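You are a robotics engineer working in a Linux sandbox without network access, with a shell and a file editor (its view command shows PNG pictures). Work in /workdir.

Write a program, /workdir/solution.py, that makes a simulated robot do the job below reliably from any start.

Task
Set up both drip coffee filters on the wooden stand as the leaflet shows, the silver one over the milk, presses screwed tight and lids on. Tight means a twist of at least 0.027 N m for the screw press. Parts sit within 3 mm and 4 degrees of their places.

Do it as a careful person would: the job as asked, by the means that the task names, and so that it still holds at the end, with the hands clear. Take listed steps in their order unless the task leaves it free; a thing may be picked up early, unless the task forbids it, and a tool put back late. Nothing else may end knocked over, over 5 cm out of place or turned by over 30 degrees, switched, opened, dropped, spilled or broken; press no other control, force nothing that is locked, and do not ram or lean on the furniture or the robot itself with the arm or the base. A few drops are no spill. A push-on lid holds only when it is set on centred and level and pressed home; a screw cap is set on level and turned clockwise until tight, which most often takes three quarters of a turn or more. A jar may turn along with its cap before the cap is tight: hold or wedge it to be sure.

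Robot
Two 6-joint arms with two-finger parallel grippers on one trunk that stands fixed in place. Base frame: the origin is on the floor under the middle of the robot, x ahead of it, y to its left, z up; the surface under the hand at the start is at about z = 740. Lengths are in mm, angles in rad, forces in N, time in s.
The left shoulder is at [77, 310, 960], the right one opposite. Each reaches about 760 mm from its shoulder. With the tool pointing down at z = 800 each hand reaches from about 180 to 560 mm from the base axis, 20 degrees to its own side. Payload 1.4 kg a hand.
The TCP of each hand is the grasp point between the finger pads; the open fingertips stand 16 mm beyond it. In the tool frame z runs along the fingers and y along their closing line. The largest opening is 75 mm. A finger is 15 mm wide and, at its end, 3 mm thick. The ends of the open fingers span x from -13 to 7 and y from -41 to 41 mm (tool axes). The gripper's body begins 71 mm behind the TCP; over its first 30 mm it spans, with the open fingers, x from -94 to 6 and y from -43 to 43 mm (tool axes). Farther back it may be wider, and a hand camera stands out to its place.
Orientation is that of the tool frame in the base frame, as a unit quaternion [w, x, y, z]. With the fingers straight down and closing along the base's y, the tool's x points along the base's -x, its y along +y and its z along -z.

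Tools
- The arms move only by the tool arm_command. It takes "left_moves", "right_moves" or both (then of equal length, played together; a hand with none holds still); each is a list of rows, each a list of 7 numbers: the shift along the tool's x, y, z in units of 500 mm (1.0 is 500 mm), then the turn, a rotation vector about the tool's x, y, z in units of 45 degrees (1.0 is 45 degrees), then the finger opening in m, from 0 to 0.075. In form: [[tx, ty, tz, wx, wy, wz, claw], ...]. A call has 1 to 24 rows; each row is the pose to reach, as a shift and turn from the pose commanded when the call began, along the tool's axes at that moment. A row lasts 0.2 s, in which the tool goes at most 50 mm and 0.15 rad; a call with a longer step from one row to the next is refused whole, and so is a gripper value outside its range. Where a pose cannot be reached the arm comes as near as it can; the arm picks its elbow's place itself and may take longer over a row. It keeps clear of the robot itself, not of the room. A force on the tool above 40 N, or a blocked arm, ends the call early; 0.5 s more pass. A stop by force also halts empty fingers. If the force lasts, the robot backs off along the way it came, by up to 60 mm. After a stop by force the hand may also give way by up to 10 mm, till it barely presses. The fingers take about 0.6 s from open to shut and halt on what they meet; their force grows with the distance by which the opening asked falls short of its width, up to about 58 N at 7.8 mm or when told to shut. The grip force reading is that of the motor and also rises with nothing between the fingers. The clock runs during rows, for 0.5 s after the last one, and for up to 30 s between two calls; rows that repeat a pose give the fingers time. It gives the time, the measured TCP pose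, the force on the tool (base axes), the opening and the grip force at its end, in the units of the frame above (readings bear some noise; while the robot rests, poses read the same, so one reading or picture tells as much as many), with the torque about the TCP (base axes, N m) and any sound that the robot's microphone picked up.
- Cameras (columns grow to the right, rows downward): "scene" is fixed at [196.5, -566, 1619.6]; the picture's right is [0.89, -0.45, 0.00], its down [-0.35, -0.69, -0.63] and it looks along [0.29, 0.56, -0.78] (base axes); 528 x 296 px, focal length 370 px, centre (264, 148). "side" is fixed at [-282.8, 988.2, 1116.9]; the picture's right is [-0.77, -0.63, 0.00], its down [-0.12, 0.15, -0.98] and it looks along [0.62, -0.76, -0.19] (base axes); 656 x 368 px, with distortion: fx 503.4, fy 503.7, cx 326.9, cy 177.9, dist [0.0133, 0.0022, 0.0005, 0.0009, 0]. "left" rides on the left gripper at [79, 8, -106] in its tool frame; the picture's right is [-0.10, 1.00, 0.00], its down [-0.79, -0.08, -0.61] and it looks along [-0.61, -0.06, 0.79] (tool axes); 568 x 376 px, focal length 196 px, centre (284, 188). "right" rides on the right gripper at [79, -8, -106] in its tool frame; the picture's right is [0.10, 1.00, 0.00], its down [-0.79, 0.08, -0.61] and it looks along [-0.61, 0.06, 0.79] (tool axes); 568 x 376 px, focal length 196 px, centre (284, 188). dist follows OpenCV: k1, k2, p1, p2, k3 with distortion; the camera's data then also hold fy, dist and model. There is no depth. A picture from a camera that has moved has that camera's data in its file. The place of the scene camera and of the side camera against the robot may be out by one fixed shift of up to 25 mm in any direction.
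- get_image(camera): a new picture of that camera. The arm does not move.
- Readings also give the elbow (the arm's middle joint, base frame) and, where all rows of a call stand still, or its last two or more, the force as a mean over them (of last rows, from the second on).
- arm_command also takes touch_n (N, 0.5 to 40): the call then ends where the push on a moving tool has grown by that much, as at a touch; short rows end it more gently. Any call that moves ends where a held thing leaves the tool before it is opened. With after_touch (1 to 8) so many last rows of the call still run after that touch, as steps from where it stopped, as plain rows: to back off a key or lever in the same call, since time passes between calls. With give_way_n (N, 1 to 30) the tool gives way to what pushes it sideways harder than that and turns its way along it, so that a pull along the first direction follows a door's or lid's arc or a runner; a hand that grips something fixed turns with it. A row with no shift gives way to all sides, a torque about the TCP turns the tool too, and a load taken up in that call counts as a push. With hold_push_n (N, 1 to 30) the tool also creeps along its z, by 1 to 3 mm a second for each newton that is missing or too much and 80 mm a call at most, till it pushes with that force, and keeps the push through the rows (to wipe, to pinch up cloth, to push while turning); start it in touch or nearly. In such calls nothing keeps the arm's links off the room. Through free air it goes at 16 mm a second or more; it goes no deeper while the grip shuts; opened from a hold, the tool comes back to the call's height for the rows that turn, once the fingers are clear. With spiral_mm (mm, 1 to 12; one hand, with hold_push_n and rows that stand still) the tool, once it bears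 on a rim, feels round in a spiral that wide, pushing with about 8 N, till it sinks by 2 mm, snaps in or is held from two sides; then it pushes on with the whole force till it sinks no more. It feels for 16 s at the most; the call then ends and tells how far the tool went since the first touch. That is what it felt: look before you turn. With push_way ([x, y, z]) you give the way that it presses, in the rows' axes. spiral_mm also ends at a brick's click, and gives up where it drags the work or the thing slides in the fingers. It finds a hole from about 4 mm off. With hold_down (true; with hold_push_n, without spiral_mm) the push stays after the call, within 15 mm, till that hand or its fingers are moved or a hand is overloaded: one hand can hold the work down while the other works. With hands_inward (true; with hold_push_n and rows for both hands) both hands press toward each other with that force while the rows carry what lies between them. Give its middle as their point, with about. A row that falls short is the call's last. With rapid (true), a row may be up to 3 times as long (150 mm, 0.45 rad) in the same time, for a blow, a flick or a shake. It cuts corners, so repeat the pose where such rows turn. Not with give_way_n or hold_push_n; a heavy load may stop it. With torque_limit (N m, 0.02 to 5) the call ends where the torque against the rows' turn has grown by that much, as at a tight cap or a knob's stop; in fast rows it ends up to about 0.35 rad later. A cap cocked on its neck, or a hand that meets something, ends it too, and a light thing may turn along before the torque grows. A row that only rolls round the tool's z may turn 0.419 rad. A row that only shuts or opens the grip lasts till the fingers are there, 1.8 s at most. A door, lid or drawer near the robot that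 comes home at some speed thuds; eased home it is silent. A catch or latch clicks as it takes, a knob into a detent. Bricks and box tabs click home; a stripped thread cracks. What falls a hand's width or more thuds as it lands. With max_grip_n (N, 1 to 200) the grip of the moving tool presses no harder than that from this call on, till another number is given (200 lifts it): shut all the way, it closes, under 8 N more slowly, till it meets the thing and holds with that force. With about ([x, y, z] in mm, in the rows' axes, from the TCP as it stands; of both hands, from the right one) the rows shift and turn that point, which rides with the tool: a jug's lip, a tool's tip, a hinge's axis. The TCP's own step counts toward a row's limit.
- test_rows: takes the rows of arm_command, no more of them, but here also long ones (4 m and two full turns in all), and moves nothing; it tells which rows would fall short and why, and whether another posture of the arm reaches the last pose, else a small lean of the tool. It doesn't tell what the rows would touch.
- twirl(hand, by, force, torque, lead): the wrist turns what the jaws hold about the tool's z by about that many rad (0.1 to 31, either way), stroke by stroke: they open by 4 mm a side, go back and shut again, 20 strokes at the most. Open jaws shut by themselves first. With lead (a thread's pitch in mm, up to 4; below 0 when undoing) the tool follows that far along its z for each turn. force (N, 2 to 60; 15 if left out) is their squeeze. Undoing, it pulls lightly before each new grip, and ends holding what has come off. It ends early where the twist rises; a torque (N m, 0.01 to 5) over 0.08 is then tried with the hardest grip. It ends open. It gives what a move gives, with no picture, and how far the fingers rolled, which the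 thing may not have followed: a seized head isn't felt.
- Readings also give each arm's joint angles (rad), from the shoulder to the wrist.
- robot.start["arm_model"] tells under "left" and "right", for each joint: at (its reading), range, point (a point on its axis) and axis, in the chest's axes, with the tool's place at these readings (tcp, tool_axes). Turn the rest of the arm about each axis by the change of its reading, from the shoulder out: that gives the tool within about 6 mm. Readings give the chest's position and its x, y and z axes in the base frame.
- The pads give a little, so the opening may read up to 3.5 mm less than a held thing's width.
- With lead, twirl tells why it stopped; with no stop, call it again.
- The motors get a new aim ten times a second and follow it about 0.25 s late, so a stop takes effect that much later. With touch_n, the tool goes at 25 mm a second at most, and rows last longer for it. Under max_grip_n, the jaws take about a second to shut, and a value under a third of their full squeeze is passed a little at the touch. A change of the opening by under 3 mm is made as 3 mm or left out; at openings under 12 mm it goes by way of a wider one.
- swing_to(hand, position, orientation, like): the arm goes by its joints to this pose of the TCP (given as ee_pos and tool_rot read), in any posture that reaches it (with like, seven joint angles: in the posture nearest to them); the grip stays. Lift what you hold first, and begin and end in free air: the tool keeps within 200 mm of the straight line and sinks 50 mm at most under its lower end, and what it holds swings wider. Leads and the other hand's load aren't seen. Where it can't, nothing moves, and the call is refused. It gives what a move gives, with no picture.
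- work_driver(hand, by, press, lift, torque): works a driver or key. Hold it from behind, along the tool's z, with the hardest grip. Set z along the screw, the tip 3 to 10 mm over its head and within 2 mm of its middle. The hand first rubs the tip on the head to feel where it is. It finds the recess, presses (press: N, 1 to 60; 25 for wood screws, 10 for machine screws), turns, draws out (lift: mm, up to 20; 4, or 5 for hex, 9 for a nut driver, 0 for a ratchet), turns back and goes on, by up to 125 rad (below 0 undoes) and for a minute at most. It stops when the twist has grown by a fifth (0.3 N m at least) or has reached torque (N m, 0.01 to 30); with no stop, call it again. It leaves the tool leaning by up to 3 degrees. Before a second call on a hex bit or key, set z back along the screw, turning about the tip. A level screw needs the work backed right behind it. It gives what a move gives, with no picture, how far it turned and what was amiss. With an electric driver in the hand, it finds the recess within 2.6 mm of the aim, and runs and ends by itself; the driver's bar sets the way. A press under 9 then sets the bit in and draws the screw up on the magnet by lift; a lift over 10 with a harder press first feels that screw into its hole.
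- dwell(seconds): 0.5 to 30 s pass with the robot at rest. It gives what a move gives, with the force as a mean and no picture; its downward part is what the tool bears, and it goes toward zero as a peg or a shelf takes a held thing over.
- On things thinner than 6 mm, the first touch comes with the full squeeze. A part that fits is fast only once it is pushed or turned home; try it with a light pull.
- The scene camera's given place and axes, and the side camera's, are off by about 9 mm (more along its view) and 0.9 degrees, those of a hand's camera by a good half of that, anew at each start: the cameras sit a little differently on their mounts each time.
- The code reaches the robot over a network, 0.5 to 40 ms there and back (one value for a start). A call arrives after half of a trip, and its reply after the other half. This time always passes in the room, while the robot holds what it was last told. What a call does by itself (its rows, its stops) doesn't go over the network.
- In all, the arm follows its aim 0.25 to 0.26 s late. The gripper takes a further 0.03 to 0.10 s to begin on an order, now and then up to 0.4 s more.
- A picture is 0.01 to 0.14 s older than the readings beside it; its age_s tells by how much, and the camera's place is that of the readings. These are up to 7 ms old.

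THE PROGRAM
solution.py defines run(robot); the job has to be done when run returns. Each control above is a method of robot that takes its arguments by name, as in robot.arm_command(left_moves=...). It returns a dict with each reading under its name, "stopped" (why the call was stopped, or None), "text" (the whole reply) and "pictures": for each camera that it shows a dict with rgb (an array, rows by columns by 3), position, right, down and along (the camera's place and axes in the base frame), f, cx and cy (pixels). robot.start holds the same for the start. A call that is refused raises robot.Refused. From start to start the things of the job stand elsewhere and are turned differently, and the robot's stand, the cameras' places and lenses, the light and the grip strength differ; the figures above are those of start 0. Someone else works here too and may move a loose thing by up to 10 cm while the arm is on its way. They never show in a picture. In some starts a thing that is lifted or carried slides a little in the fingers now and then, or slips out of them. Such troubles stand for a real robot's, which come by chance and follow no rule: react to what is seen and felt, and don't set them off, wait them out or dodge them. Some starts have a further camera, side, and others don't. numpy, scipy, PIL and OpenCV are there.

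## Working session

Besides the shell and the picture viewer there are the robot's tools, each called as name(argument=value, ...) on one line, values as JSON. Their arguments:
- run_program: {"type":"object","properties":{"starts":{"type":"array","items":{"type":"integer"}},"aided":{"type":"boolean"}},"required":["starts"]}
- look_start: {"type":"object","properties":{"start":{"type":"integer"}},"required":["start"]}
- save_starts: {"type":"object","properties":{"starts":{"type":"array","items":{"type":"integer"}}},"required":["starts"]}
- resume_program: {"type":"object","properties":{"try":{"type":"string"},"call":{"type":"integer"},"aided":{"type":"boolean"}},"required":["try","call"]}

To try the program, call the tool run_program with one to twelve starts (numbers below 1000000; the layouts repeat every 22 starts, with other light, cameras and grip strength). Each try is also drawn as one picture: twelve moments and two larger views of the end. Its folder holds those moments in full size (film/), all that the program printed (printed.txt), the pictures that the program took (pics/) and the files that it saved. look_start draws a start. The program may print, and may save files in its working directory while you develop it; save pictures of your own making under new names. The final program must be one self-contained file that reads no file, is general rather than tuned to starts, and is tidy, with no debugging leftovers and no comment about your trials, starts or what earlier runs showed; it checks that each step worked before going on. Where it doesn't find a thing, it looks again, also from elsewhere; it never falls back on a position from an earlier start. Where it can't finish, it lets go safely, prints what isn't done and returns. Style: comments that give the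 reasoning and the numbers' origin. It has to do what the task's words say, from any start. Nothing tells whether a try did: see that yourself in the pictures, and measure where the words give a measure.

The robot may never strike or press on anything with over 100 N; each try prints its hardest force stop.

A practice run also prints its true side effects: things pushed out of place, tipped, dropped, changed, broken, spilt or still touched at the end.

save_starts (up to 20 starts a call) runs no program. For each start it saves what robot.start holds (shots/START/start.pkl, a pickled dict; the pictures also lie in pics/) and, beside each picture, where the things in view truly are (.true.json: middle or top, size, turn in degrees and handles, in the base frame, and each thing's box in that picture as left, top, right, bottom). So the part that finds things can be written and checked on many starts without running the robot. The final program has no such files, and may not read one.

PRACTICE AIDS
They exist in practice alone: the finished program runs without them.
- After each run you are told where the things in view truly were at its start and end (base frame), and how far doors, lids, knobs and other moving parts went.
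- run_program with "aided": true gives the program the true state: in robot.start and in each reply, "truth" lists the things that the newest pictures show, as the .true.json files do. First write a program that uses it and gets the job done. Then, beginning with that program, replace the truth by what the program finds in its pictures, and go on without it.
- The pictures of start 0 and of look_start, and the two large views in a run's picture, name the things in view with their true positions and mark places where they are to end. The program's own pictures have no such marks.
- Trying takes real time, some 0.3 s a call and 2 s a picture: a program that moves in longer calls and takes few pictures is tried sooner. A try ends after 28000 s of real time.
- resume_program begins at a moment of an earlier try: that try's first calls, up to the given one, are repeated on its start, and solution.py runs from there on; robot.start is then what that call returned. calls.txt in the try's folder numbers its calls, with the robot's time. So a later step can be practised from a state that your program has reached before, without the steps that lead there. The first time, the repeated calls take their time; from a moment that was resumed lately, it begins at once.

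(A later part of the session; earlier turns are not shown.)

run_program(starts=[60,61,62,63,64,65,66,67,68,69], aided=true)

```text
start 60: the program ran to its end; ended at 3191 s after 1988 calls; force stops 0; side effects: none; picture: runs/031_start60/film.png
truly, at the start (base frame, mm): wooden coffee stand middle [506.0, -94.0, 750.0], turned -15.0 degrees; glass of condensed milk middle [560.0, 171.0, 789.0], turned 5.0 degrees; silver filter saucer middle [437.0, -324.0, 754.0], turned 21.0 degrees; silver filter chamber middle [662.0, 223.0, 774.0], turned 144.0 degrees; silver filter lid middle [487.0, 346.0, 760.0], turned -96.0 degrees; empty coffee tumbler middle [651.0, -234.0, 789.0], turned -90.0 degrees; red filter saucer middle [453.0, 168.0, 756.0], turned -109.0 degrees; red filter chamber middle [671.0, -311.0, 774.0], turned 16.0 degrees; red filter lid middle [453.0, -428.0, 760.0], turned -89.0 degrees; screw press middle [573.0, 285.0, 764.0], turned 176.0 degrees; screw press middle [640.0, -457.0, 764.0], turned -35.0 degrees; yellow t-shirt middle [594.0, -620.0, 777.0], its own corners (two of the hem, then the upper outer ends) [[590.0, -541.0, 746.0], [598.0, -613.0, 746.0], [496.0, -669.0, 746.0], [671.0, -566.0, 746.0]], the middle of its top edge [571.0, -704.0, 750.0], 21% lying open; blue washing trug middle [585.0, -617.0, 782.0], turned 180.0 degrees; coffee glass board middle [545.0, 205.0, 744.0], turned -109.0 degrees; drip filter board middle [572.0, -362.0, 744.0], turned -90.0 degrees
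truly, at the end (base frame, mm): wooden coffee stand middle [506.0, -94.0, 750.0], turned -15.0 degrees; glass of condensed milk middle [448.0, -80.0, 792.0], turned -25.0 degrees; silver filter saucer middle [348.0, -299.0, 748.0], turned 156.0 degrees; silver filter chamber middle [662.0, 223.0, 774.0], turned 144.0 degrees; silver filter lid middle [487.0, 346.0, 760.0], turned -96.0 degrees; empty coffee tumbler middle [565.0, -110.0, 792.0], turned -82.0 degrees; red filter saucer middle [564.0, -111.0, 835.0], turned -139.0 degrees; red filter chamber middle [671.0, -312.0, 774.0], turned 16.0 degrees; red filter lid middle [453.0, -428.0, 760.0], turned -89.0 degrees; screw press middle [573.0, 285.0, 764.0], turned 176.0 degrees; screw press middle [640.0, -457.0, 764.0], turned -35.0 degrees; drip filter board middle [572.0, -362.0, 744.0], turned -90.0 degrees; blue washing trug middle [585.0, -617.0, 782.0], turned 180.0 degrees; yellow t-shirt middle [594.0, -620.0, 777.0], its own corners (two of the hem, then the upper outer ends) [[590.0, -541.0, 746.0], [598.0, -613.0, 746.0], [496.0, -669.0, 746.0], [671.0, -566.0, 746.0]], the middle of its top edge [571.0, -704.0, 750.0], 21% lying open; coffee glass board middle [545.0, 205.0, 744.0], turned -109.0 degrees
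DROP red filter's glass [ 660. -230.  882.]
Setback: dropped.
LANDED [([653.0, -221.0, 787.0], 20)] True [ 657. -226.  788.] 19
Setback: the right arm was stopped: stopped in row 4 (right hand): the held thing left the tool; the commanded pose is now the measured one.
DROP silver filter's saucer [ 440. -266.  894.]
Setback: dropped.
LANDED [([348.0, -299.0, 748.0], 180)] False [450. -82. 835.] 0
Setback: the silver filter's saucer wasn't found.
Setback: the silver filter's saucer wasn't found.
Setback: the silver filter's saucer wasn't found.
Setback: the silver filter's saucer wasn't found.
Setback: the silver filter's saucer wasn't found.
Setback: the silver filter's saucer wasn't found.
Setback: the silver filter's saucer wasn't found.
Setback: the silver filter's saucer wasn't found.
Setback: the silver filter's saucer wasn't found.
Setback: the silver filter's saucer wasn't found.
Setback: the silver filter's saucer wasn't found.
Setback: the silver filter's saucer wasn't found.
Not done: the silver filter's saucer isn't in its place.
Not done: the red filter's chamber isn't in its place.
Not done: the silver filter's chamber isn't in its place.
Not done: the red filter's press isn't in its place.
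Not done: the silver filter's press isn't in its place.
Not done: the red filter's lid isn't in its place.
Not done: the silver filter's lid isn't in its place.

start 61: the program ran to its end; ended at 3670 s after 2472 calls; force stops 0; side effects: none; picture: runs/031_start61/film.png
truly, at the start (base frame, mm): wooden coffee stand middle [489.0, -51.0, 750.0], turned 159.0 degrees; glass of condensed milk middle [656.0, 239.0, 789.0], turned 2.0 degrees; silver filter saucer middle [523.0, -271.0, 756.0], turned 112.0 degrees; silver filter chamber middle [566.0, 333.0, 774.0], turned 51.0 degrees; silver filter lid middle [444.0, 417.0, 758.0], turned -12.0 degrees; empty coffee tumbler middle [673.0, -220.0, 789.0], turned -68.0 degrees; red filter saucer middle [438.0, 170.0, 754.0], turned -167.0 degrees; red filter chamber middle [647.0, -382.0, 774.0], turned -90.0 degrees; red filter lid middle [538.0, -375.0, 760.0], turned 97.0 degrees; screw press middle [567.0, 413.0, 764.0], turned 180.0 degrees; screw press middle [649.0, -305.0, 764.0], turned -168.0 degrees; coffee glass board middle [572.0, 300.0, 744.0], turned -90.0 degrees; yellow t-shirt middle [594.0, -570.0, 777.0], its own corners (two of the hem, then the upper outer ends) [[590.0, -491.0, 746.0], [598.0, -563.0, 746.0], [496.0, -619.0, 746.0], [671.0, -516.0, 746.0]], the middle of its top edge [571.0, -654.0, 750.0], 21% lying open; blue washing trug middle [585.0, -567.0, 782.0], turned 180.0 degrees
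truly, at the end (base frame, mm): wooden coffee stand middle [489.0, -51.0, 750.0], turned 159.0 degrees; glass of condensed milk middle [432.0, -28.0, 792.0], turned -33.0 degrees; silver filter saucer middle [433.0, -29.0, 835.0], turned 145.0 degrees; silver filter chamber middle [434.0, -30.0, 861.0], turned 6.0 degrees; silver filter lid middle [444.0, 417.0, 758.0], turned -12.0 degrees; empty coffee tumbler middle [544.0, -71.0, 792.0], turned -52.0 degrees; red filter saucer middle [542.0, -71.0, 835.0], turned -156.0 degrees; red filter chamber middle [541.0, -71.0, 861.0], turned -20.0 degrees; red filter lid middle [538.0, -375.0, 760.0], turned 97.0 degrees; screw press middle [500.0, 99.0, 753.0], turned 109.0 degrees; screw press middle [541.0, -71.0, 868.0], turned -108.0 degrees; blue washing trug middle [585.0, -567.0, 782.0], turned 180.0 degrees; yellow t-shirt middle [594.0, -570.0, 777.0], its own corners (two of the hem, then the upper outer ends) [[590.0, -491.0, 746.0], [598.0, -563.0, 746.0], [496.0, -619.0, 746.0], [671.0, -516.0, 746.0]], the middle of its top edge [571.0, -654.0, 750.0], 21% lying open; coffee glass board middle [572.0, 300.0, 744.0], turned -90.0 degrees; drip filter board middle [572.0, -312.0, 744.0], turned -90.0 degrees
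DROP silver filter's press [470.  31. 957.]
Setback: dropped.
LANDED [([500.0, 99.0, 753.0], 113), ([541.0, -71.0, 868.0], 0)] False [450. -27. 872.] 0
Setback: the silver filter's press wasn't found.
Setback: the silver filter's press wasn't found.
Setback: the silver filter's press wasn't found.
Setback: the silver filter's press wasn't found.
Setback: the silver filter's press wasn't found.
Setback: the silver filter's press wasn't found.
Setback: the silver filter's press wasn't found.
Setback: the silver filter's press wasn't found.
Setback: the silver filter's press wasn't found.
Setback: the silver filter's press wasn't found.
Setback: the silver filter's press wasn't found.
Setback: the silver filter's press wasn't found.
Setback: the silver filter's press wasn't found.
Setback: the silver filter's press wasn't found.
Not done: the silver filter's press isn't in its place.
Not done: the red filter's lid isn't in its place.
Not done: the silver filter's lid isn't in its place.

start 62: the program ran to its end; ended at 1464 s after 880 calls; force stops 0; side effects: none; picture: runs/031_start62/film.png
truly, at the start (base frame, mm): wooden coffee stand middle [454.0, 15.0, 750.0], turned 120.0 degrees; glass of condensed milk middle [451.0, 269.0, 789.0], turned -70.0 degrees; silver filter saucer middle [447.0, -205.0, 754.0], turned -28.0 degrees; silver filter chamber middle [663.0, 269.0, 774.0], turned 7.0 degrees; silver filter lid middle [451.0, 422.0, 759.0], turned -131.0 degrees; empty coffee tumbler middle [705.0, -221.0, 789.0], turned 19.0 degrees; red filter saucer middle [542.0, 207.0, 756.0], turned 92.0 degrees; red filter chamber middle [559.0, -274.0, 774.0], turned -96.0 degrees; red filter lid middle [489.0, -306.0, 760.0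], turned -4.0 degrees; screw press middle [569.0, 303.0, 764.0], turned -87.0 degrees; screw press middle [564.0, -173.0, 764.0], turned -59.0 degrees; blue washing trug middle [585.0, -567.0, 782.0], turned 180.0 degrees; yellow t-shirt middle [594.0, -570.0, 777.0], its own corners (two of the hem, then the upper outer ends) [[590.0, -491.0, 746.0], [598.0, -563.0, 746.0], [496.0, -619.0, 746.0], [671.0, -516.0, 746.0]], the middle of its top edge [571.0, -654.0, 750.0], 21% lying open; coffee glass board middle [569.0, 303.0, 744.0], turned -87.0 degrees; drip filter board middle [576.0, -286.0, 744.0], turned -95.0 degrees
truly, at the end (base frame, mm): wooden coffee stand middle [454.0, 15.0, 750.0], turned 120.0 degrees; glass of condensed milk middle [425.0, 67.0, 792.0], turned -101.0 degrees; silver filter saucer middle [424.0, 66.0, 835.0], turned 8.0 degrees; silver filter chamber middle [424.0, 66.0, 861.0], turned -37.0 degrees; silver filter lid middle [424.0, 67.0, 894.0], turned 178.0 degrees; empty coffee tumbler middle [483.0, -37.0, 792.0], turned 54.0 degrees; red filter saucer middle [484.0, -35.0, 835.0], turned 54.0 degrees; red filter chamber middle [485.0, -35.0, 861.0], turned -86.0 degrees; red filter lid middle [485.0, -36.0, 894.0], turned -144.0 degrees; screw press middle [424.0, 66.0, 868.0], turned -136.0 degrees; screw press middle [485.0, -35.0, 868.0], turned -61.0 degrees; blue washing trug middle [585.0, -567.0, 782.0], turned 180.0 degrees; yellow t-shirt middle [594.0, -570.0, 777.0], its own corners (two of the hem, then the upper outer ends) [[590.0, -491.0, 746.0], [598.0, -563.0, 746.0], [496.0, -619.0, 746.0], [671.0, -516.0, 746.0]], the middle of its top edge [571.0, -654.0, 750.0], 21% lying open; coffee glass board middle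 [569.0, 303.0, 744.0], turned -87.0 degrees; drip filter board middle [576.0, -286.0, 744.0], turned -95.0 degrees
Setback: the red filter's saucer isn't where it was.
DROP silver filter's press [499. 213. 951.]
Setback: dropped.
LANDED [([538.0, 253.0, 764.0], 0), ([485.0, -36.0, 868.0], 0)] True [524. 252. 765.] 0
DROP red filter's lid [461. -50. 947.]
Setback: dropped.
LANDED [([443.0, -133.0, 759.0], 20)] True [ 427. -135.  759.] 20
Both filters are set up.

start 63: the program ran to its end; ended at 2684 s after 1564 calls; force stops 0; side effects: none; picture: runs/031_start63/film.png
truly, at the start (base frame, mm): wooden coffee stand middle [500.0, 31.0, 750.0], turned 107.0 degrees; glass of condensed milk middle [656.0, 161.0, 786.0], turned -32.0 degrees; silver filter saucer middle [450.0, -229.0, 756.0], turned -34.0 degrees; silver filter chamber middle [581.0, 385.0, 774.0], turned 109.0 degrees; silver filter lid middle [493.0, 335.0, 760.0], turned -170.0 degrees; empty coffee tumbler middle [580.0, -169.0, 787.0], turned -146.0 degrees; red filter saucer middle [491.0, 247.0, 756.0], turned -91.0 degrees; red filter chamber middle [580.0, -395.0, 774.0], turned -39.0 degrees; red filter lid middle [497.0, -382.0, 760.0], turned -90.0 degrees; screw press middle [567.0, 311.0, 764.0], turned -91.0 degrees; screw press middle [643.0, -291.0, 764.0], turned 75.0 degrees; coffee glass board middle [567.0, 311.0, 744.0], turned -91.0 degrees; blue washing trug middle [585.0, -567.0, 782.0], turned 180.0 degrees; yellow t-shirt middle [594.0, -570.0, 777.0], its own corners (two of the hem, then the upper outer ends) [[590.0, -491.0, 746.0], [598.0, -563.0, 746.0], [496.0, -619.0, 746.0], [671.0, -516.0, 746.0]], the middle of its top edge [571.0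, -654.0, 750.0], 21% lying open; drip filter board middle [572.0, -312.0, 744.0], turned -90.0 degrees
truly, at the end (base frame, mm): wooden coffee stand middle [500.0, 31.0, 750.0], turned 107.0 degrees; glass of condensed milk middle [483.0, 87.0, 792.0], turned -49.0 degrees; silver filter saucer middle [483.0, 88.0, 835.0], turned 0.0 degrees; silver filter chamber middle [483.0, 88.0, 861.0], turned 50.0 degrees; silver filter lid middle [483.0, 88.0, 894.0], turned 162.0 degrees; empty coffee tumbler middle [516.0, -26.0, 792.0], turned -126.0 degrees; red filter saucer middle [515.0, -26.0, 835.0], turned -75.0 degrees; red filter chamber middle [514.0, -26.0, 861.0], turned 14.0 degrees; red filter lid middle [515.0, -27.0, 894.0], turned -49.0 degrees; screw press middle [483.0, 88.0, 868.0], turned -132.0 degrees; screw press middle [514.0, -26.0, 868.0], turned 100.0 degrees; coffee glass board middle [567.0, 311.0, 744.0], turned -91.0 degrees; blue washing trug middle [585.0, -567.0, 782.0], turned 180.0 degrees; yellow t-shirt middle [594.0, -570.0, 777.0], its own corners (two of the hem, then the upper outer ends) [[590.0, -491.0, 746.0], [598.0, -563.0, 746.0], [496.0, -619.0, 746.0], [671.0, -516.0, 746.0]], the middle of its top edge [571.0, -654.0, 750.0], 21% lying open; drip filter board middle [572.0, -312.0, 744.0], turned -90.0 degrees
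DROP red filter's saucer [504. 113. 887.]
Setback: dropped.
LANDED [([498.0, 176.0, 760.0], 9)] True [498. 179. 756.] 0
Setback: the fingers didn't come to the red filter's saucer.
Setback: the fingers didn't come to the red filter's saucer.
Setback: the fingers didn't come to the red filter's saucer.
Setback: the fingers didn't come to the red filter's saucer.
Setback: the fingers didn't come to the red filter's saucer.
DROP silver filter's saucer [ 451. -203.  903.]
Setback: dropped.
LANDED [([452.0, -232.0, 756.0], 0)] True [ 453. -232.  757.] 0
Setback: the right arm was stopped: stopped in row 7 (right hand): the held thing left the tool; the commanded pose is now the measured one.
DROP red filter's chamber [ 553. -247.  913.]
Setback: dropped.
LANDED [([567.0, -287.0, 774.0], 0)] True [ 568. -287.  774.] 0
Setback: the silver filter's press isn't where it was.
Setback: a stack isn't as it was left.
Setback: a stack isn't as it was left.
Both filters are set up.

start 64: the program ran to its end; ended at 3072 s after 1927 calls; force stops 1, the hardest at 46 N; side effects: none; picture: runs/031_start64/film.png
truly, at the start (base frame, mm): wooden coffee stand middle [510.0, 29.0, 750.0], turned -26.0 degrees; glass of condensed milk middle [664.0, 220.0, 787.0], turned 91.0 degrees; silver filter saucer middle [485.0, -165.0, 756.0], turned -56.0 degrees; silver filter chamber middle [542.0, 493.0, 771.0], turned -125.0 degrees; silver filter lid middle [519.0, 378.0, 760.0], turned 170.0 degrees; empty coffee tumbler middle [596.0, -133.0, 789.0], turned -163.0 degrees; red filter saucer middle [453.0, 251.0, 756.0], turned -125.0 degrees; red filter chamber middle [691.0, -324.0, 774.0], turned -29.0 degrees; red filter lid middle [477.0, -277.0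, 760.0], turned 112.0 degrees; screw press middle [640.0, 356.0, 764.0], turned -105.0 degrees; screw press middle [572.0, -262.0, 764.0], turned -90.0 degrees; coffee glass board middle [543.0, 348.0, 744.0], turned -83.0 degrees; yellow t-shirt middle [594.0, -520.0, 777.0], its own corners (two of the hem, then the upper outer ends) [[590.0, -441.0, 746.0], [598.0, -513.0, 746.0], [496.0, -569.0, 746.0], [671.0, -466.0, 746.0]], the middle of its top edge [571.0, -604.0, 750.0], 21% lying open; blue washing trug middle [585.0, -517.0, 782.0], turned 180.0 degrees
truly, at the end (base frame, mm): wooden coffee stand middle [510.0, 29.0, 750.0], turned -26.0 degrees; glass of condensed milk middle [456.0, 55.0, 792.0], turned 66.0 degrees; silver filter saucer middle [458.0, 30.0, 841.0], turned -34.0 degrees; silver filter chamber middle [542.0, 493.0, 771.0], turned -125.0 degrees; silver filter lid middle [519.0, 378.0, 760.0], turned 170.0 degrees; empty coffee tumbler middle [563.0, 1.0, 792.0], turned -148.0 degrees; red filter saucer middle [564.0, 2.0, 835.0], turned 126.0 degrees; red filter chamber middle [691.0, -324.0, 774.0], turned -29.0 degrees; red filter lid middle [477.0, -277.0, 760.0], turned 112.0 degrees; screw press middle [640.0, 356.0, 764.0], turned -105.0 degrees; screw press middle [572.0, -262.0, 764.0], turned -90.0 degrees; coffee glass board middle [543.0, 348.0, 744.0], turned -83.0 degrees; blue washing trug middle [585.0, -517.0, 782.0], turned 180.0 degrees; yellow t-shirt middle [594.0, -520.0, 777.0], its own corners (two of the hem, then the upper outer ends) [[590.0, -441.0, 746.0], [598.0, -513.0, 746.0], [496.0, -569.0, 746.0], [671.0, -466.0, 746.0]], the middle of its top edge [571.0, -604.0, 750.0], 21% lying open; drip filter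 board middle [572.0, -262.0, 744.0], turned -90.0 degrees
DROP red filter's saucer [466. 234. 883.]
Setback: dropped.
LANDED [([450.0, 247.0, 756.0], 0)] True [465. 243. 757.] 0
Setback: the red filter's saucer didn't go into its seat.
Setback: the left arm was stopped: stopped in row 20 (left hand): the force on the tool passed its limit at 46 N (the readings are from after the stop); the commanded pose is now the measured one.
DROP silver filter's saucer [466.  45. 887.]
Setback: dropped.
LANDED [([458.0, 30.0, 841.0], 0)] False [470.  50. 836.] 0
Setback: the silver filter's saucer wasn't found.
Setback: the silver filter's saucer wasn't found.
Setback: the silver filter's saucer wasn't found.
Setback: the silver filter's saucer wasn't found.
Setback: the silver filter's saucer wasn't found.
Setback: the silver filter's saucer wasn't found.
Setback: the silver filter's saucer wasn't found.
Setback: the silver filter's saucer wasn't found.
Setback: the silver filter's saucer wasn't found.
Setback: the silver filter's saucer wasn't found.
Setback: the silver filter's saucer wasn't found.
Not done: the silver filter's saucer isn't in its place.
Not done: the red filter's chamber isn't in its place.
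Not done: the silver filter's chamber isn't in its place.
Not done: the red filter's press isn't in its place.
Not done: the silver filter's press isn't in its place.
Not done: the red filter's lid isn't in its place.
Not done: the silver filter's lid isn't in its place.

start 65: the program ran to its end; ended at 1469 s after 723 calls; force stops 0; side effects: none; picture: runs/031_start65/film.png
truly, at the start (base frame, mm): wooden coffee stand middle [519.0, 14.0, 750.0], turned 27.0 degrees; glass of condensed milk middle [582.0, 182.0, 789.0], turned -116.0 degrees; silver filter saucer middle [514.0, -218.0, 756.0], turned 70.0 degrees; silver filter chamber middle [581.0, 392.0, 774.0], turned 129.0 degrees; silver filter lid middle [454.0, 388.0, 760.0], turned 152.0 degrees; empty coffee tumbler middle [715.0, -187.0, 786.0], turned 60.0 degrees; red filter saucer middle [483.0, 261.0, 756.0], turned 156.0 degrees; red filter chamber middle [651.0, -336.0, 774.0], turned 166.0 degrees; red filter lid middle [466.0, -366.0, 760.0], turned -112.0 degrees; screw press middle [605.0, 283.0, 764.0], turned 35.0 degrees; screw press middle [572.0, -312.0, 764.0], turned -90.0 degrees; coffee glass board middle [542.0, 286.0, 744.0], turned -92.0 degrees; blue washing trug middle [585.0, -567.0, 782.0], turned 180.0 degrees; yellow t-shirt middle [594.0, -570.0, 777.0], its own corners (two of the hem, then the upper outer ends) [[590.0, -491.0, 746.0], [598.0, -563.0, 746.0], [496.0, -619.0, 746.0], [671.0, -516.0, 746.0]], the middle of its top edge [571.0, -654.0, 750.0], 21% lying open; drip filter board middle [572.0, -312.0, 744.0], turned -90.0 degrees
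truly, at the end (base frame, mm): wooden coffee stand middle [519.0, 14.0, 750.0], turned 27.0 degrees; glass of condensed milk middle [572.0, 41.0, 792.0], turned -131.0 degrees; silver filter saucer middle [514.0, -218.0, 756.0], turned 70.0 degrees; silver filter chamber middle [581.0, 392.0, 774.0], turned 129.0 degrees; silver filter lid middle [454.0, 388.0, 760.0], turned 152.0 degrees; empty coffee tumbler middle [715.0, -187.0, 786.0], turned 60.0 degrees; red filter saucer middle [483.0, 261.0, 756.0], turned 156.0 degrees; red filter chamber middle [651.0, -336.0, 774.0], turned 166.0 degrees; red filter lid middle [466.0, -366.0, 760.0], turned -112.0 degrees; screw press middle [605.0, 283.0, 764.0], turned 35.0 degrees; screw press middle [572.0, -312.0, 764.0], turned -90.0 degrees; coffee glass board middle [542.0, 286.0, 744.0], turned -92.0 degrees; blue washing trug middle [585.0, -567.0, 782.0], turned 180.0 degrees; yellow t-shirt middle [594.0, -570.0, 777.0], its own corners (two of the hem, then the upper outer ends) [[590.0, -491.0, 746.0], [598.0, -563.0, 746.0], [496.0, -619.0, 746.0], [671.0, -516.0, 746.0]], the middle of its top edge [571.0, -654.0, 750.0], 21% lying open; drip filter board middle [572.0, -312.0, 744.0], turned -90.0 degrees
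Setback: there is no room to set the red filter's glass down.
Setback: there is no room to set the red filter's glass down.
Setback: there is no room to set the red filter's glass down.
Setback: there is no room to set the red filter's glass down.
Setback: there is no room to set the red filter's glass down.
Setback: there is no room to set the red filter's glass down.
Setback: there is no room to set the red filter's glass down.
Setback: there is no room to set the red filter's glass down.
Setback: there is no room to set the red filter's glass down.
Setback: there is no room to set the red filter's glass down.
Setback: there is no room to set the red filter's glass down.
Setback: there is no room to set the red filter's glass down.
Setback: there is no room to set the red filter's glass down.
Setback: there is no room to set the red filter's glass down.
Setback: there is no room to set the red filter's glass down.
Not done: the red filter's glass isn't in its place.
Not done: the silver filter's saucer isn't in its place.
Not done: the red filter's saucer isn't in its place.
Not done: the silver filter's chamber isn't in its place.
Not done: the red filter's chamber isn't in its place.
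Not done: the silver filter's press isn't in its place.
Not done: the red filter's press isn't in its place.
Not done: the silver filter's lid isn't in its place.
Not done: the red filter's lid isn't in its place.

start 66: the program ran to its end; ended at 1731 s after 971 calls; force stops 0; side effects: none; picture: runs/031_start66/film.png
truly, at the start (base frame, mm): wooden coffee stand middle [475.0, -27.0, 750.0], turned 171.0 degrees; glass of condensed milk middle [628.0, 272.0, 789.0], turned -165.0 degrees; silver filter saucer middle [542.0, -183.0, 756.0], turned 147.0 degrees; silver filter chamber middle [620.0, 400.0, 774.0], turned 61.0 degrees; silver filter lid middle [460.0, 390.0, 760.0], turned -117.0 degrees; empty coffee tumbler middle [649.0, -217.0, 789.0], turned -23.0 degrees; red filter saucer middle [490.0, 215.0, 756.0], turned -79.0 degrees; red filter chamber middle [571.0, -356.0, 774.0], turned 41.0 degrees; red filter lid middle [475.0, -347.0, 760.0], turned -55.0 degrees; screw press middle [666.0, 190.0, 764.0], turned -105.0 degrees; screw press middle [668.0, -314.0, 764.0], turned -29.0 degrees; coffee glass board middle [552.0, 293.0, 744.0], turned -79.0 degrees; blue washing trug middle [585.0, -567.0, 782.0], turned 180.0 degrees; yellow t-shirt middle [594.0, -570.0, 777.0], its own corners (two of the hem, then the upper outer ends) [[590.0, -491.0, 746.0], [598.0, -563.0, 746.0], [496.0, -619.0, 746.0], [671.0, -516.0, 746.0]], the middle of its top edge [571.0, -654.0, 750.0], 21% lying open; drip filter board middle [572.0, -312.0, 744.0], turned -90.0 degrees
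truly, at the end (base frame, mm): wooden coffee stand middle [475.0, -27.0, 750.0], turned 171.0 degrees; glass of condensed milk middle [417.0, -17.0, 792.0], turned 150.0 degrees; silver filter saucer middle [415.0, -18.0, 835.0], turned 173.0 degrees; silver filter chamber middle [416.0, -19.0, 861.0], turned -1.0 degrees; silver filter lid middle [416.0, -18.0, 894.0], turned -171.0 degrees; empty coffee tumbler middle [533.0, -37.0, 792.0], turned -3.0 degrees; red filter saucer middle [534.0, -37.0, 835.0], turned -95.0 degrees; red filter chamber middle [533.0, -37.0, 861.0], turned 72.0 degrees; red filter lid middle [533.0, -37.0, 894.0], turned -21.0 degrees; screw press middle [416.0, -19.0, 868.0], turned -147.0 degrees; screw press middle [533.0, -37.0, 868.0], turned -2.0 degrees; coffee glass board middle [552.0, 293.0, 744.0], turned -79.0 degrees; blue washing trug middle [585.0, -567.0, 782.0], turned 180.0 degrees; yellow t-shirt middle [594.0, -570.0, 777.0], its own corners (two of the hem, then the upper outer ends) [[590.0, -491.0, 746.0], [598.0, -563.0, 746.0], [496.0, -619.0, 746.0], [671.0, -516.0, 746.0]], the middle of its top edge [571.0, -654.0, 750.0], 21% lying open; drip filter board middle [572.0, -312.0, 744.0], turned -90.0 degrees
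DROP silver filter's glass [528. 121. 876.]
Setback: dropped.
LANDED [([549.0, 167.0, 789.0], 0)] True [543. 169. 789.] 0
Setback: the red filter's saucer isn't where it was.
DROP red filter's saucer [552. 163. 888.]
Setback: dropped.
LANDED [([557.0, 197.0, 756.0], 0)] True [551. 200. 757.] 0
Both filters are set up.

start 67: the program ran to its end; ended at 3417 s after 2153 calls; force stops 0; side effects: none; picture: runs/031_start67/film.png
truly, at the start (base frame, mm): wooden coffee stand middle [457.0, 56.0, 750.0], turned 55.0 degrees; glass of condensed milk middle [665.0, 315.0, 789.0], turned -163.0 degrees; silver filter saucer middle [439.0, -211.0, 754.0], turned -140.0 degrees; silver filter chamber middle [622.0, 427.0, 774.0], turned -179.0 degrees; silver filter lid middle [540.0, 275.0, 760.0], turned -120.0 degrees; empty coffee tumbler middle [649.0, -263.0, 789.0], turned -65.0 degrees; red filter saucer middle [439.0, 311.0, 754.0], turned 10.0 degrees; red filter chamber middle [565.0, -172.0, 774.0], turned 42.0 degrees; red filter lid middle [481.0, -345.0, 760.0], turned 149.0 degrees; screw press middle [491.0, 439.0, 764.0], turned -171.0 degrees; screw press middle [649.0, -174.0, 764.0], turned 69.0 degrees; blue washing trug middle [585.0, -517.0, 782.0], turned 180.0 degrees; yellow t-shirt middle [594.0, -520.0, 777.0], its own corners (two of the hem, then the upper outer ends) [[590.0, -441.0, 746.0], [598.0, -513.0, 746.0], [496.0, -569.0, 746.0], [671.0, -466.0, 746.0]], the middle of its top edge [571.0, -604.0, 750.0], 21% lying open; coffee glass board middle [572.0, 350.0, 744.0], turned -90.0 degrees; drip filter board middle [572.0, -262.0, 744.0], turned -90.0 degrees
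truly, at the end (base frame, mm): 
DROP red filter's saucer [418.  64. 894.]
Setback: dropped.
LANDED [([430.0, 109.0, 872.0], 6)] False [414.   5. 836.] 0
Setback: the red filter's saucer wasn't found.
Setback: the red filter's saucer wasn't found.
Setback: the red filter's saucer wasn't found.
Setback: the red filter's saucer wasn't found.
Setback: the red filter's saucer wasn't found.
Setback: the red filter's saucer wasn't found.
Setback: the red filter's saucer wasn't found.
Setback: the red filter's saucer wasn't found.
Setback: the red filter's saucer wasn't found.
Setback: the red filter's saucer wasn't found.
Setback: the red filter's saucer wasn't found.
Setback: the red filter's saucer wasn't found.
Setback: the red filter's saucer wasn't found.
Setback: the red filter's saucer wasn't found.
Not done: the red filter's saucer isn't in its place.
Not done: the silver filter's chamber isn't in its place.
Not done: the red filter's chamber isn't in its place.
Not done: the silver filter's press isn't in its place.
Not done: the red filter's press isn't in its place.
Not done: the silver filter's lid isn't in its place.
Not done: the red filter's lid isn't in its place.

start 68: the program ran to its end; ended at 1813 s after 1209 calls; force stops 0; side effects: none; picture: runs/031_start68/film.png
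truly, at the start (base frame, mm): wooden coffee stand middle [549.0, -19.0, 750.0], turned -176.0 degrees; glass of condensed milk middle [647.0, 200.0, 789.0], turned -143.0 degrees; silver filter saucer middle [532.0, -172.0, 754.0], turned -101.0 degrees; silver filter chamber middle [642.0, 442.0, 771.0], turned 109.0 degrees; silver filter lid middle [520.0, 438.0, 759.0], turned 155.0 degrees; empty coffee tumbler middle [628.0, -211.0, 789.0], turned 164.0 degrees; red filter saucer middle [461.0, 299.0, 756.0], turned 58.0 degrees; red filter chamber middle [638.0, -407.0, 774.0], turned -180.0 degrees; red filter lid middle [501.0, -363.0, 760.0], turned 164.0 degrees; screw press middle [488.0, 199.0, 764.0], turned -9.0 degrees; screw press middle [572.0, -312.0, 764.0], turned -90.0 degrees; blue washing trug middle [585.0, -567.0, 782.0], turned 180.0 degrees; yellow t-shirt middle [594.0, -570.0, 777.0], its own corners (two of the hem, then the upper outer ends) [[590.0, -491.0, 746.0], [598.0, -563.0, 746.0], [496.0, -619.0, 746.0], [671.0, -516.0, 746.0]], the middle of its top edge [571.0, -654.0, 750.0], 21% lying open; coffee glass board middle [579.0, 299.0, 744.0], turned -91.0 degrees; drip filter board middle [572.0, -312.0, 744.0], turned -90.0 degrees
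truly, at the end (base frame, mm): wooden coffee stand middle [549.0, -19.0, 750.0], turned -176.0 degrees; glass of condensed milk middle [608.0, -15.0, 792.0], turned -163.0 degrees; silver filter saucer middle [609.0, -16.0, 835.0], turned -95.0 degrees; silver filter chamber middle [609.0, -16.0, 861.0], turned 96.0 degrees; silver filter lid middle [610.0, -17.0, 894.0], turned 101.0 degrees; empty coffee tumbler middle [489.0, -23.0, 792.0], turned -173.0 degrees; red filter saucer middle [489.0, -23.0, 835.0], turned 15.0 degrees; red filter chamber middle [490.0, -22.0, 861.0], turned -97.0 degrees; red filter lid middle [489.0, -23.0, 894.0], turned -154.0 degrees; screw press middle [609.0, -16.0, 868.0], turned -1.0 degrees; screw press middle [490.0, -22.0, 868.0], turned -66.0 degrees; blue washing trug middle [585.0, -567.0, 782.0], turned 180.0 degrees; yellow t-shirt middle [594.0, -570.0, 777.0], its own corners (two of the hem, then the upper outer ends) [[590.0, -491.0, 746.0], [598.0, -563.0, 746.0], [496.0, -619.0, 746.0], [671.0, -516.0, 746.0]], the middle of its top edge [571.0, -654.0, 750.0], 21% lying open; drip filter board middle [572.0, -312.0, 744.0], turned -90.0 degrees; coffee glass board middle [579.0, 299.0, 744.0], turned -91.0 degrees
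DROP silver filter's press [604. -18. 957.]
Setback: dropped.
LANDED [([490.0, 200.0, 784.0], 1), ([572.0, -312.0, 764.0], 0)] True [607. -14. 873.] 0
DROP silver filter's lid [517. 445. 869.]
Setback: dropped.
LANDED [([522.0, 468.0, 752.0], 0)] True [606. -15. 892.] 5
Setback: the silver filter's lid isn't between the pads.
Setback: the silver filter's lid isn't between the pads.
Both filters are set up.

start 69: the program ran to its end; ended at 2472 s after 1630 calls; force stops 0; side effects: none; picture: runs/031_start69/film.png
truly, at the start (base frame, mm): wooden coffee stand middle [489.0, 55.0, 750.0], turned -167.0 degrees; glass of condensed milk middle [665.0, 300.0, 789.0], turned -163.0 degrees; silver filter saucer middle [522.0, -145.0, 756.0], turned -18.0 degrees; silver filter chamber middle [599.0, 476.0, 772.0], turned -127.0 degrees; silver filter lid middle [448.0, 462.0, 759.0], turned 69.0 degrees; empty coffee tumbler middle [710.0, -179.0, 787.0], turned -104.0 degrees; red filter saucer middle [453.0, 335.0, 756.0], turned 148.0 degrees; red filter chamber middle [666.0, -342.0, 774.0], turned 90.0 degrees; red filter lid middle [560.0, -257.0, 760.0], turned -118.0 degrees; screw press middle [655.0, 385.0, 764.0], turned -78.0 degrees; screw press middle [647.0, -261.0, 764.0], turned -100.0 degrees; blue washing trug middle [585.0, -517.0, 782.0], turned 180.0 degrees; yellow t-shirt middle [594.0, -520.0, 777.0], its own corners (two of the hem, then the upper outer ends) [[590.0, -441.0, 746.0], [598.0, -513.0, 746.0], [496.0, -569.0, 746.0], [671.0, -466.0, 746.0]], the middle of its top edge [571.0, -604.0, 750.0], 21% lying open; coffee glass board middle [561.0, 337.0, 744.0], turned -93.0 degrees; drip filter board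 middle [572.0, -262.0, 744.0], turned -90.0 degrees
truly, at the end (base frame, mm): wooden coffee stand middle [489.0, 55.0, 750.0], turned -167.0 degrees; glass of condensed milk middle [548.0, 68.0, 792.0], turned 169.0 degrees; silver filter saucer middle [547.0, 69.0, 835.0], turned 8.0 degrees; silver filter chamber middle [547.0, 69.0, 861.0], turned -174.0 degrees; silver filter lid middle [547.0, 70.0, 894.0], turned 22.0 degrees; empty coffee tumbler middle [432.0, 40.0, 792.0], turned -75.0 degrees; red filter saucer middle [432.0, 42.0, 835.0], turned 126.0 degrees; red filter chamber middle [432.0, 43.0, 861.0], turned 153.0 degrees; red filter lid middle [494.0, -96.0, 752.0], turned -33.0 degrees; screw press middle [547.0, 69.0, 868.0], turned -117.0 degrees; screw press middle [432.0, 43.0, 868.0], turned -65.0 degrees; blue washing trug middle [585.0, -517.0, 782.0], turned 180.0 degrees; yellow t-shirt middle [594.0, -520.0, 777.0], its own corners (two of the hem, then the upper outer ends) [[590.0, -441.0, 746.0], [598.0, -513.0, 746.0], [496.0, -569.0, 746.0], [671.0, -466.0, 746.0]], the middle of its top edge [571.0, -604.0, 750.0], 21% lying open; coffee glass board middle [561.0, 337.0, 744.0], turned -93.0 degrees; drip filter board middle [572.0, -262.0, 744.0], turned -90.0 degrees
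DROP silver filter's saucer [529. -87. 886.]
Setback: dropped.
LANDED [([552.0, -51.0, 749.0], 0)] True [552. -53. 750.] 1
DROP red filter's saucer [439. 151. 887.]
Setback: dropped.
LANDED [([437.0, 154.0, 749.0], 0)] True [438. 155. 752.] 8
DROP red filter's lid [439.  16. 946.]
Setback: dropped.
LANDED [([494.0, -96.0, 752.0], 0)] True [432.  40. 892.] 6
Setback: the red filter's lid isn't between the pads.
Setback: the red filter's lid isn't between the pads.
Setback: the red filter's lid isn't between the pads.
Setback: the red filter's lid isn't between the pads.
Setback: the red filter's lid isn't between the pads.
Setback: the red filter's lid isn't between the pads.
Setback: the red filter's lid isn't where it was.
Setback: the red filter's lid isn't between the pads.
Setback: the red filter's lid isn't between the pads.
Setback: the red filter's lid isn't between the pads.
Setback: the red filter's lid isn't between the pads.
Setback: the red filter's lid isn't between the pads.
Not done: the red filter's lid isn't in its place.
```

```bash
cd /workdir; ls; wc -l src/*.py
```

```text
__pycache__
dev
pics
runs
shots
solution.py
src
src_020
src_024
src_025
src_026
src_027
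src_028
start0
   92 src/a_geometry.py
  279 src/b_things.py
  259 src/c_vision.py
  152 src/d_arm.py
  178 src/e_finding.py
  142 src/f_planning.py
  590 src/g_job.py
 1692 total
```

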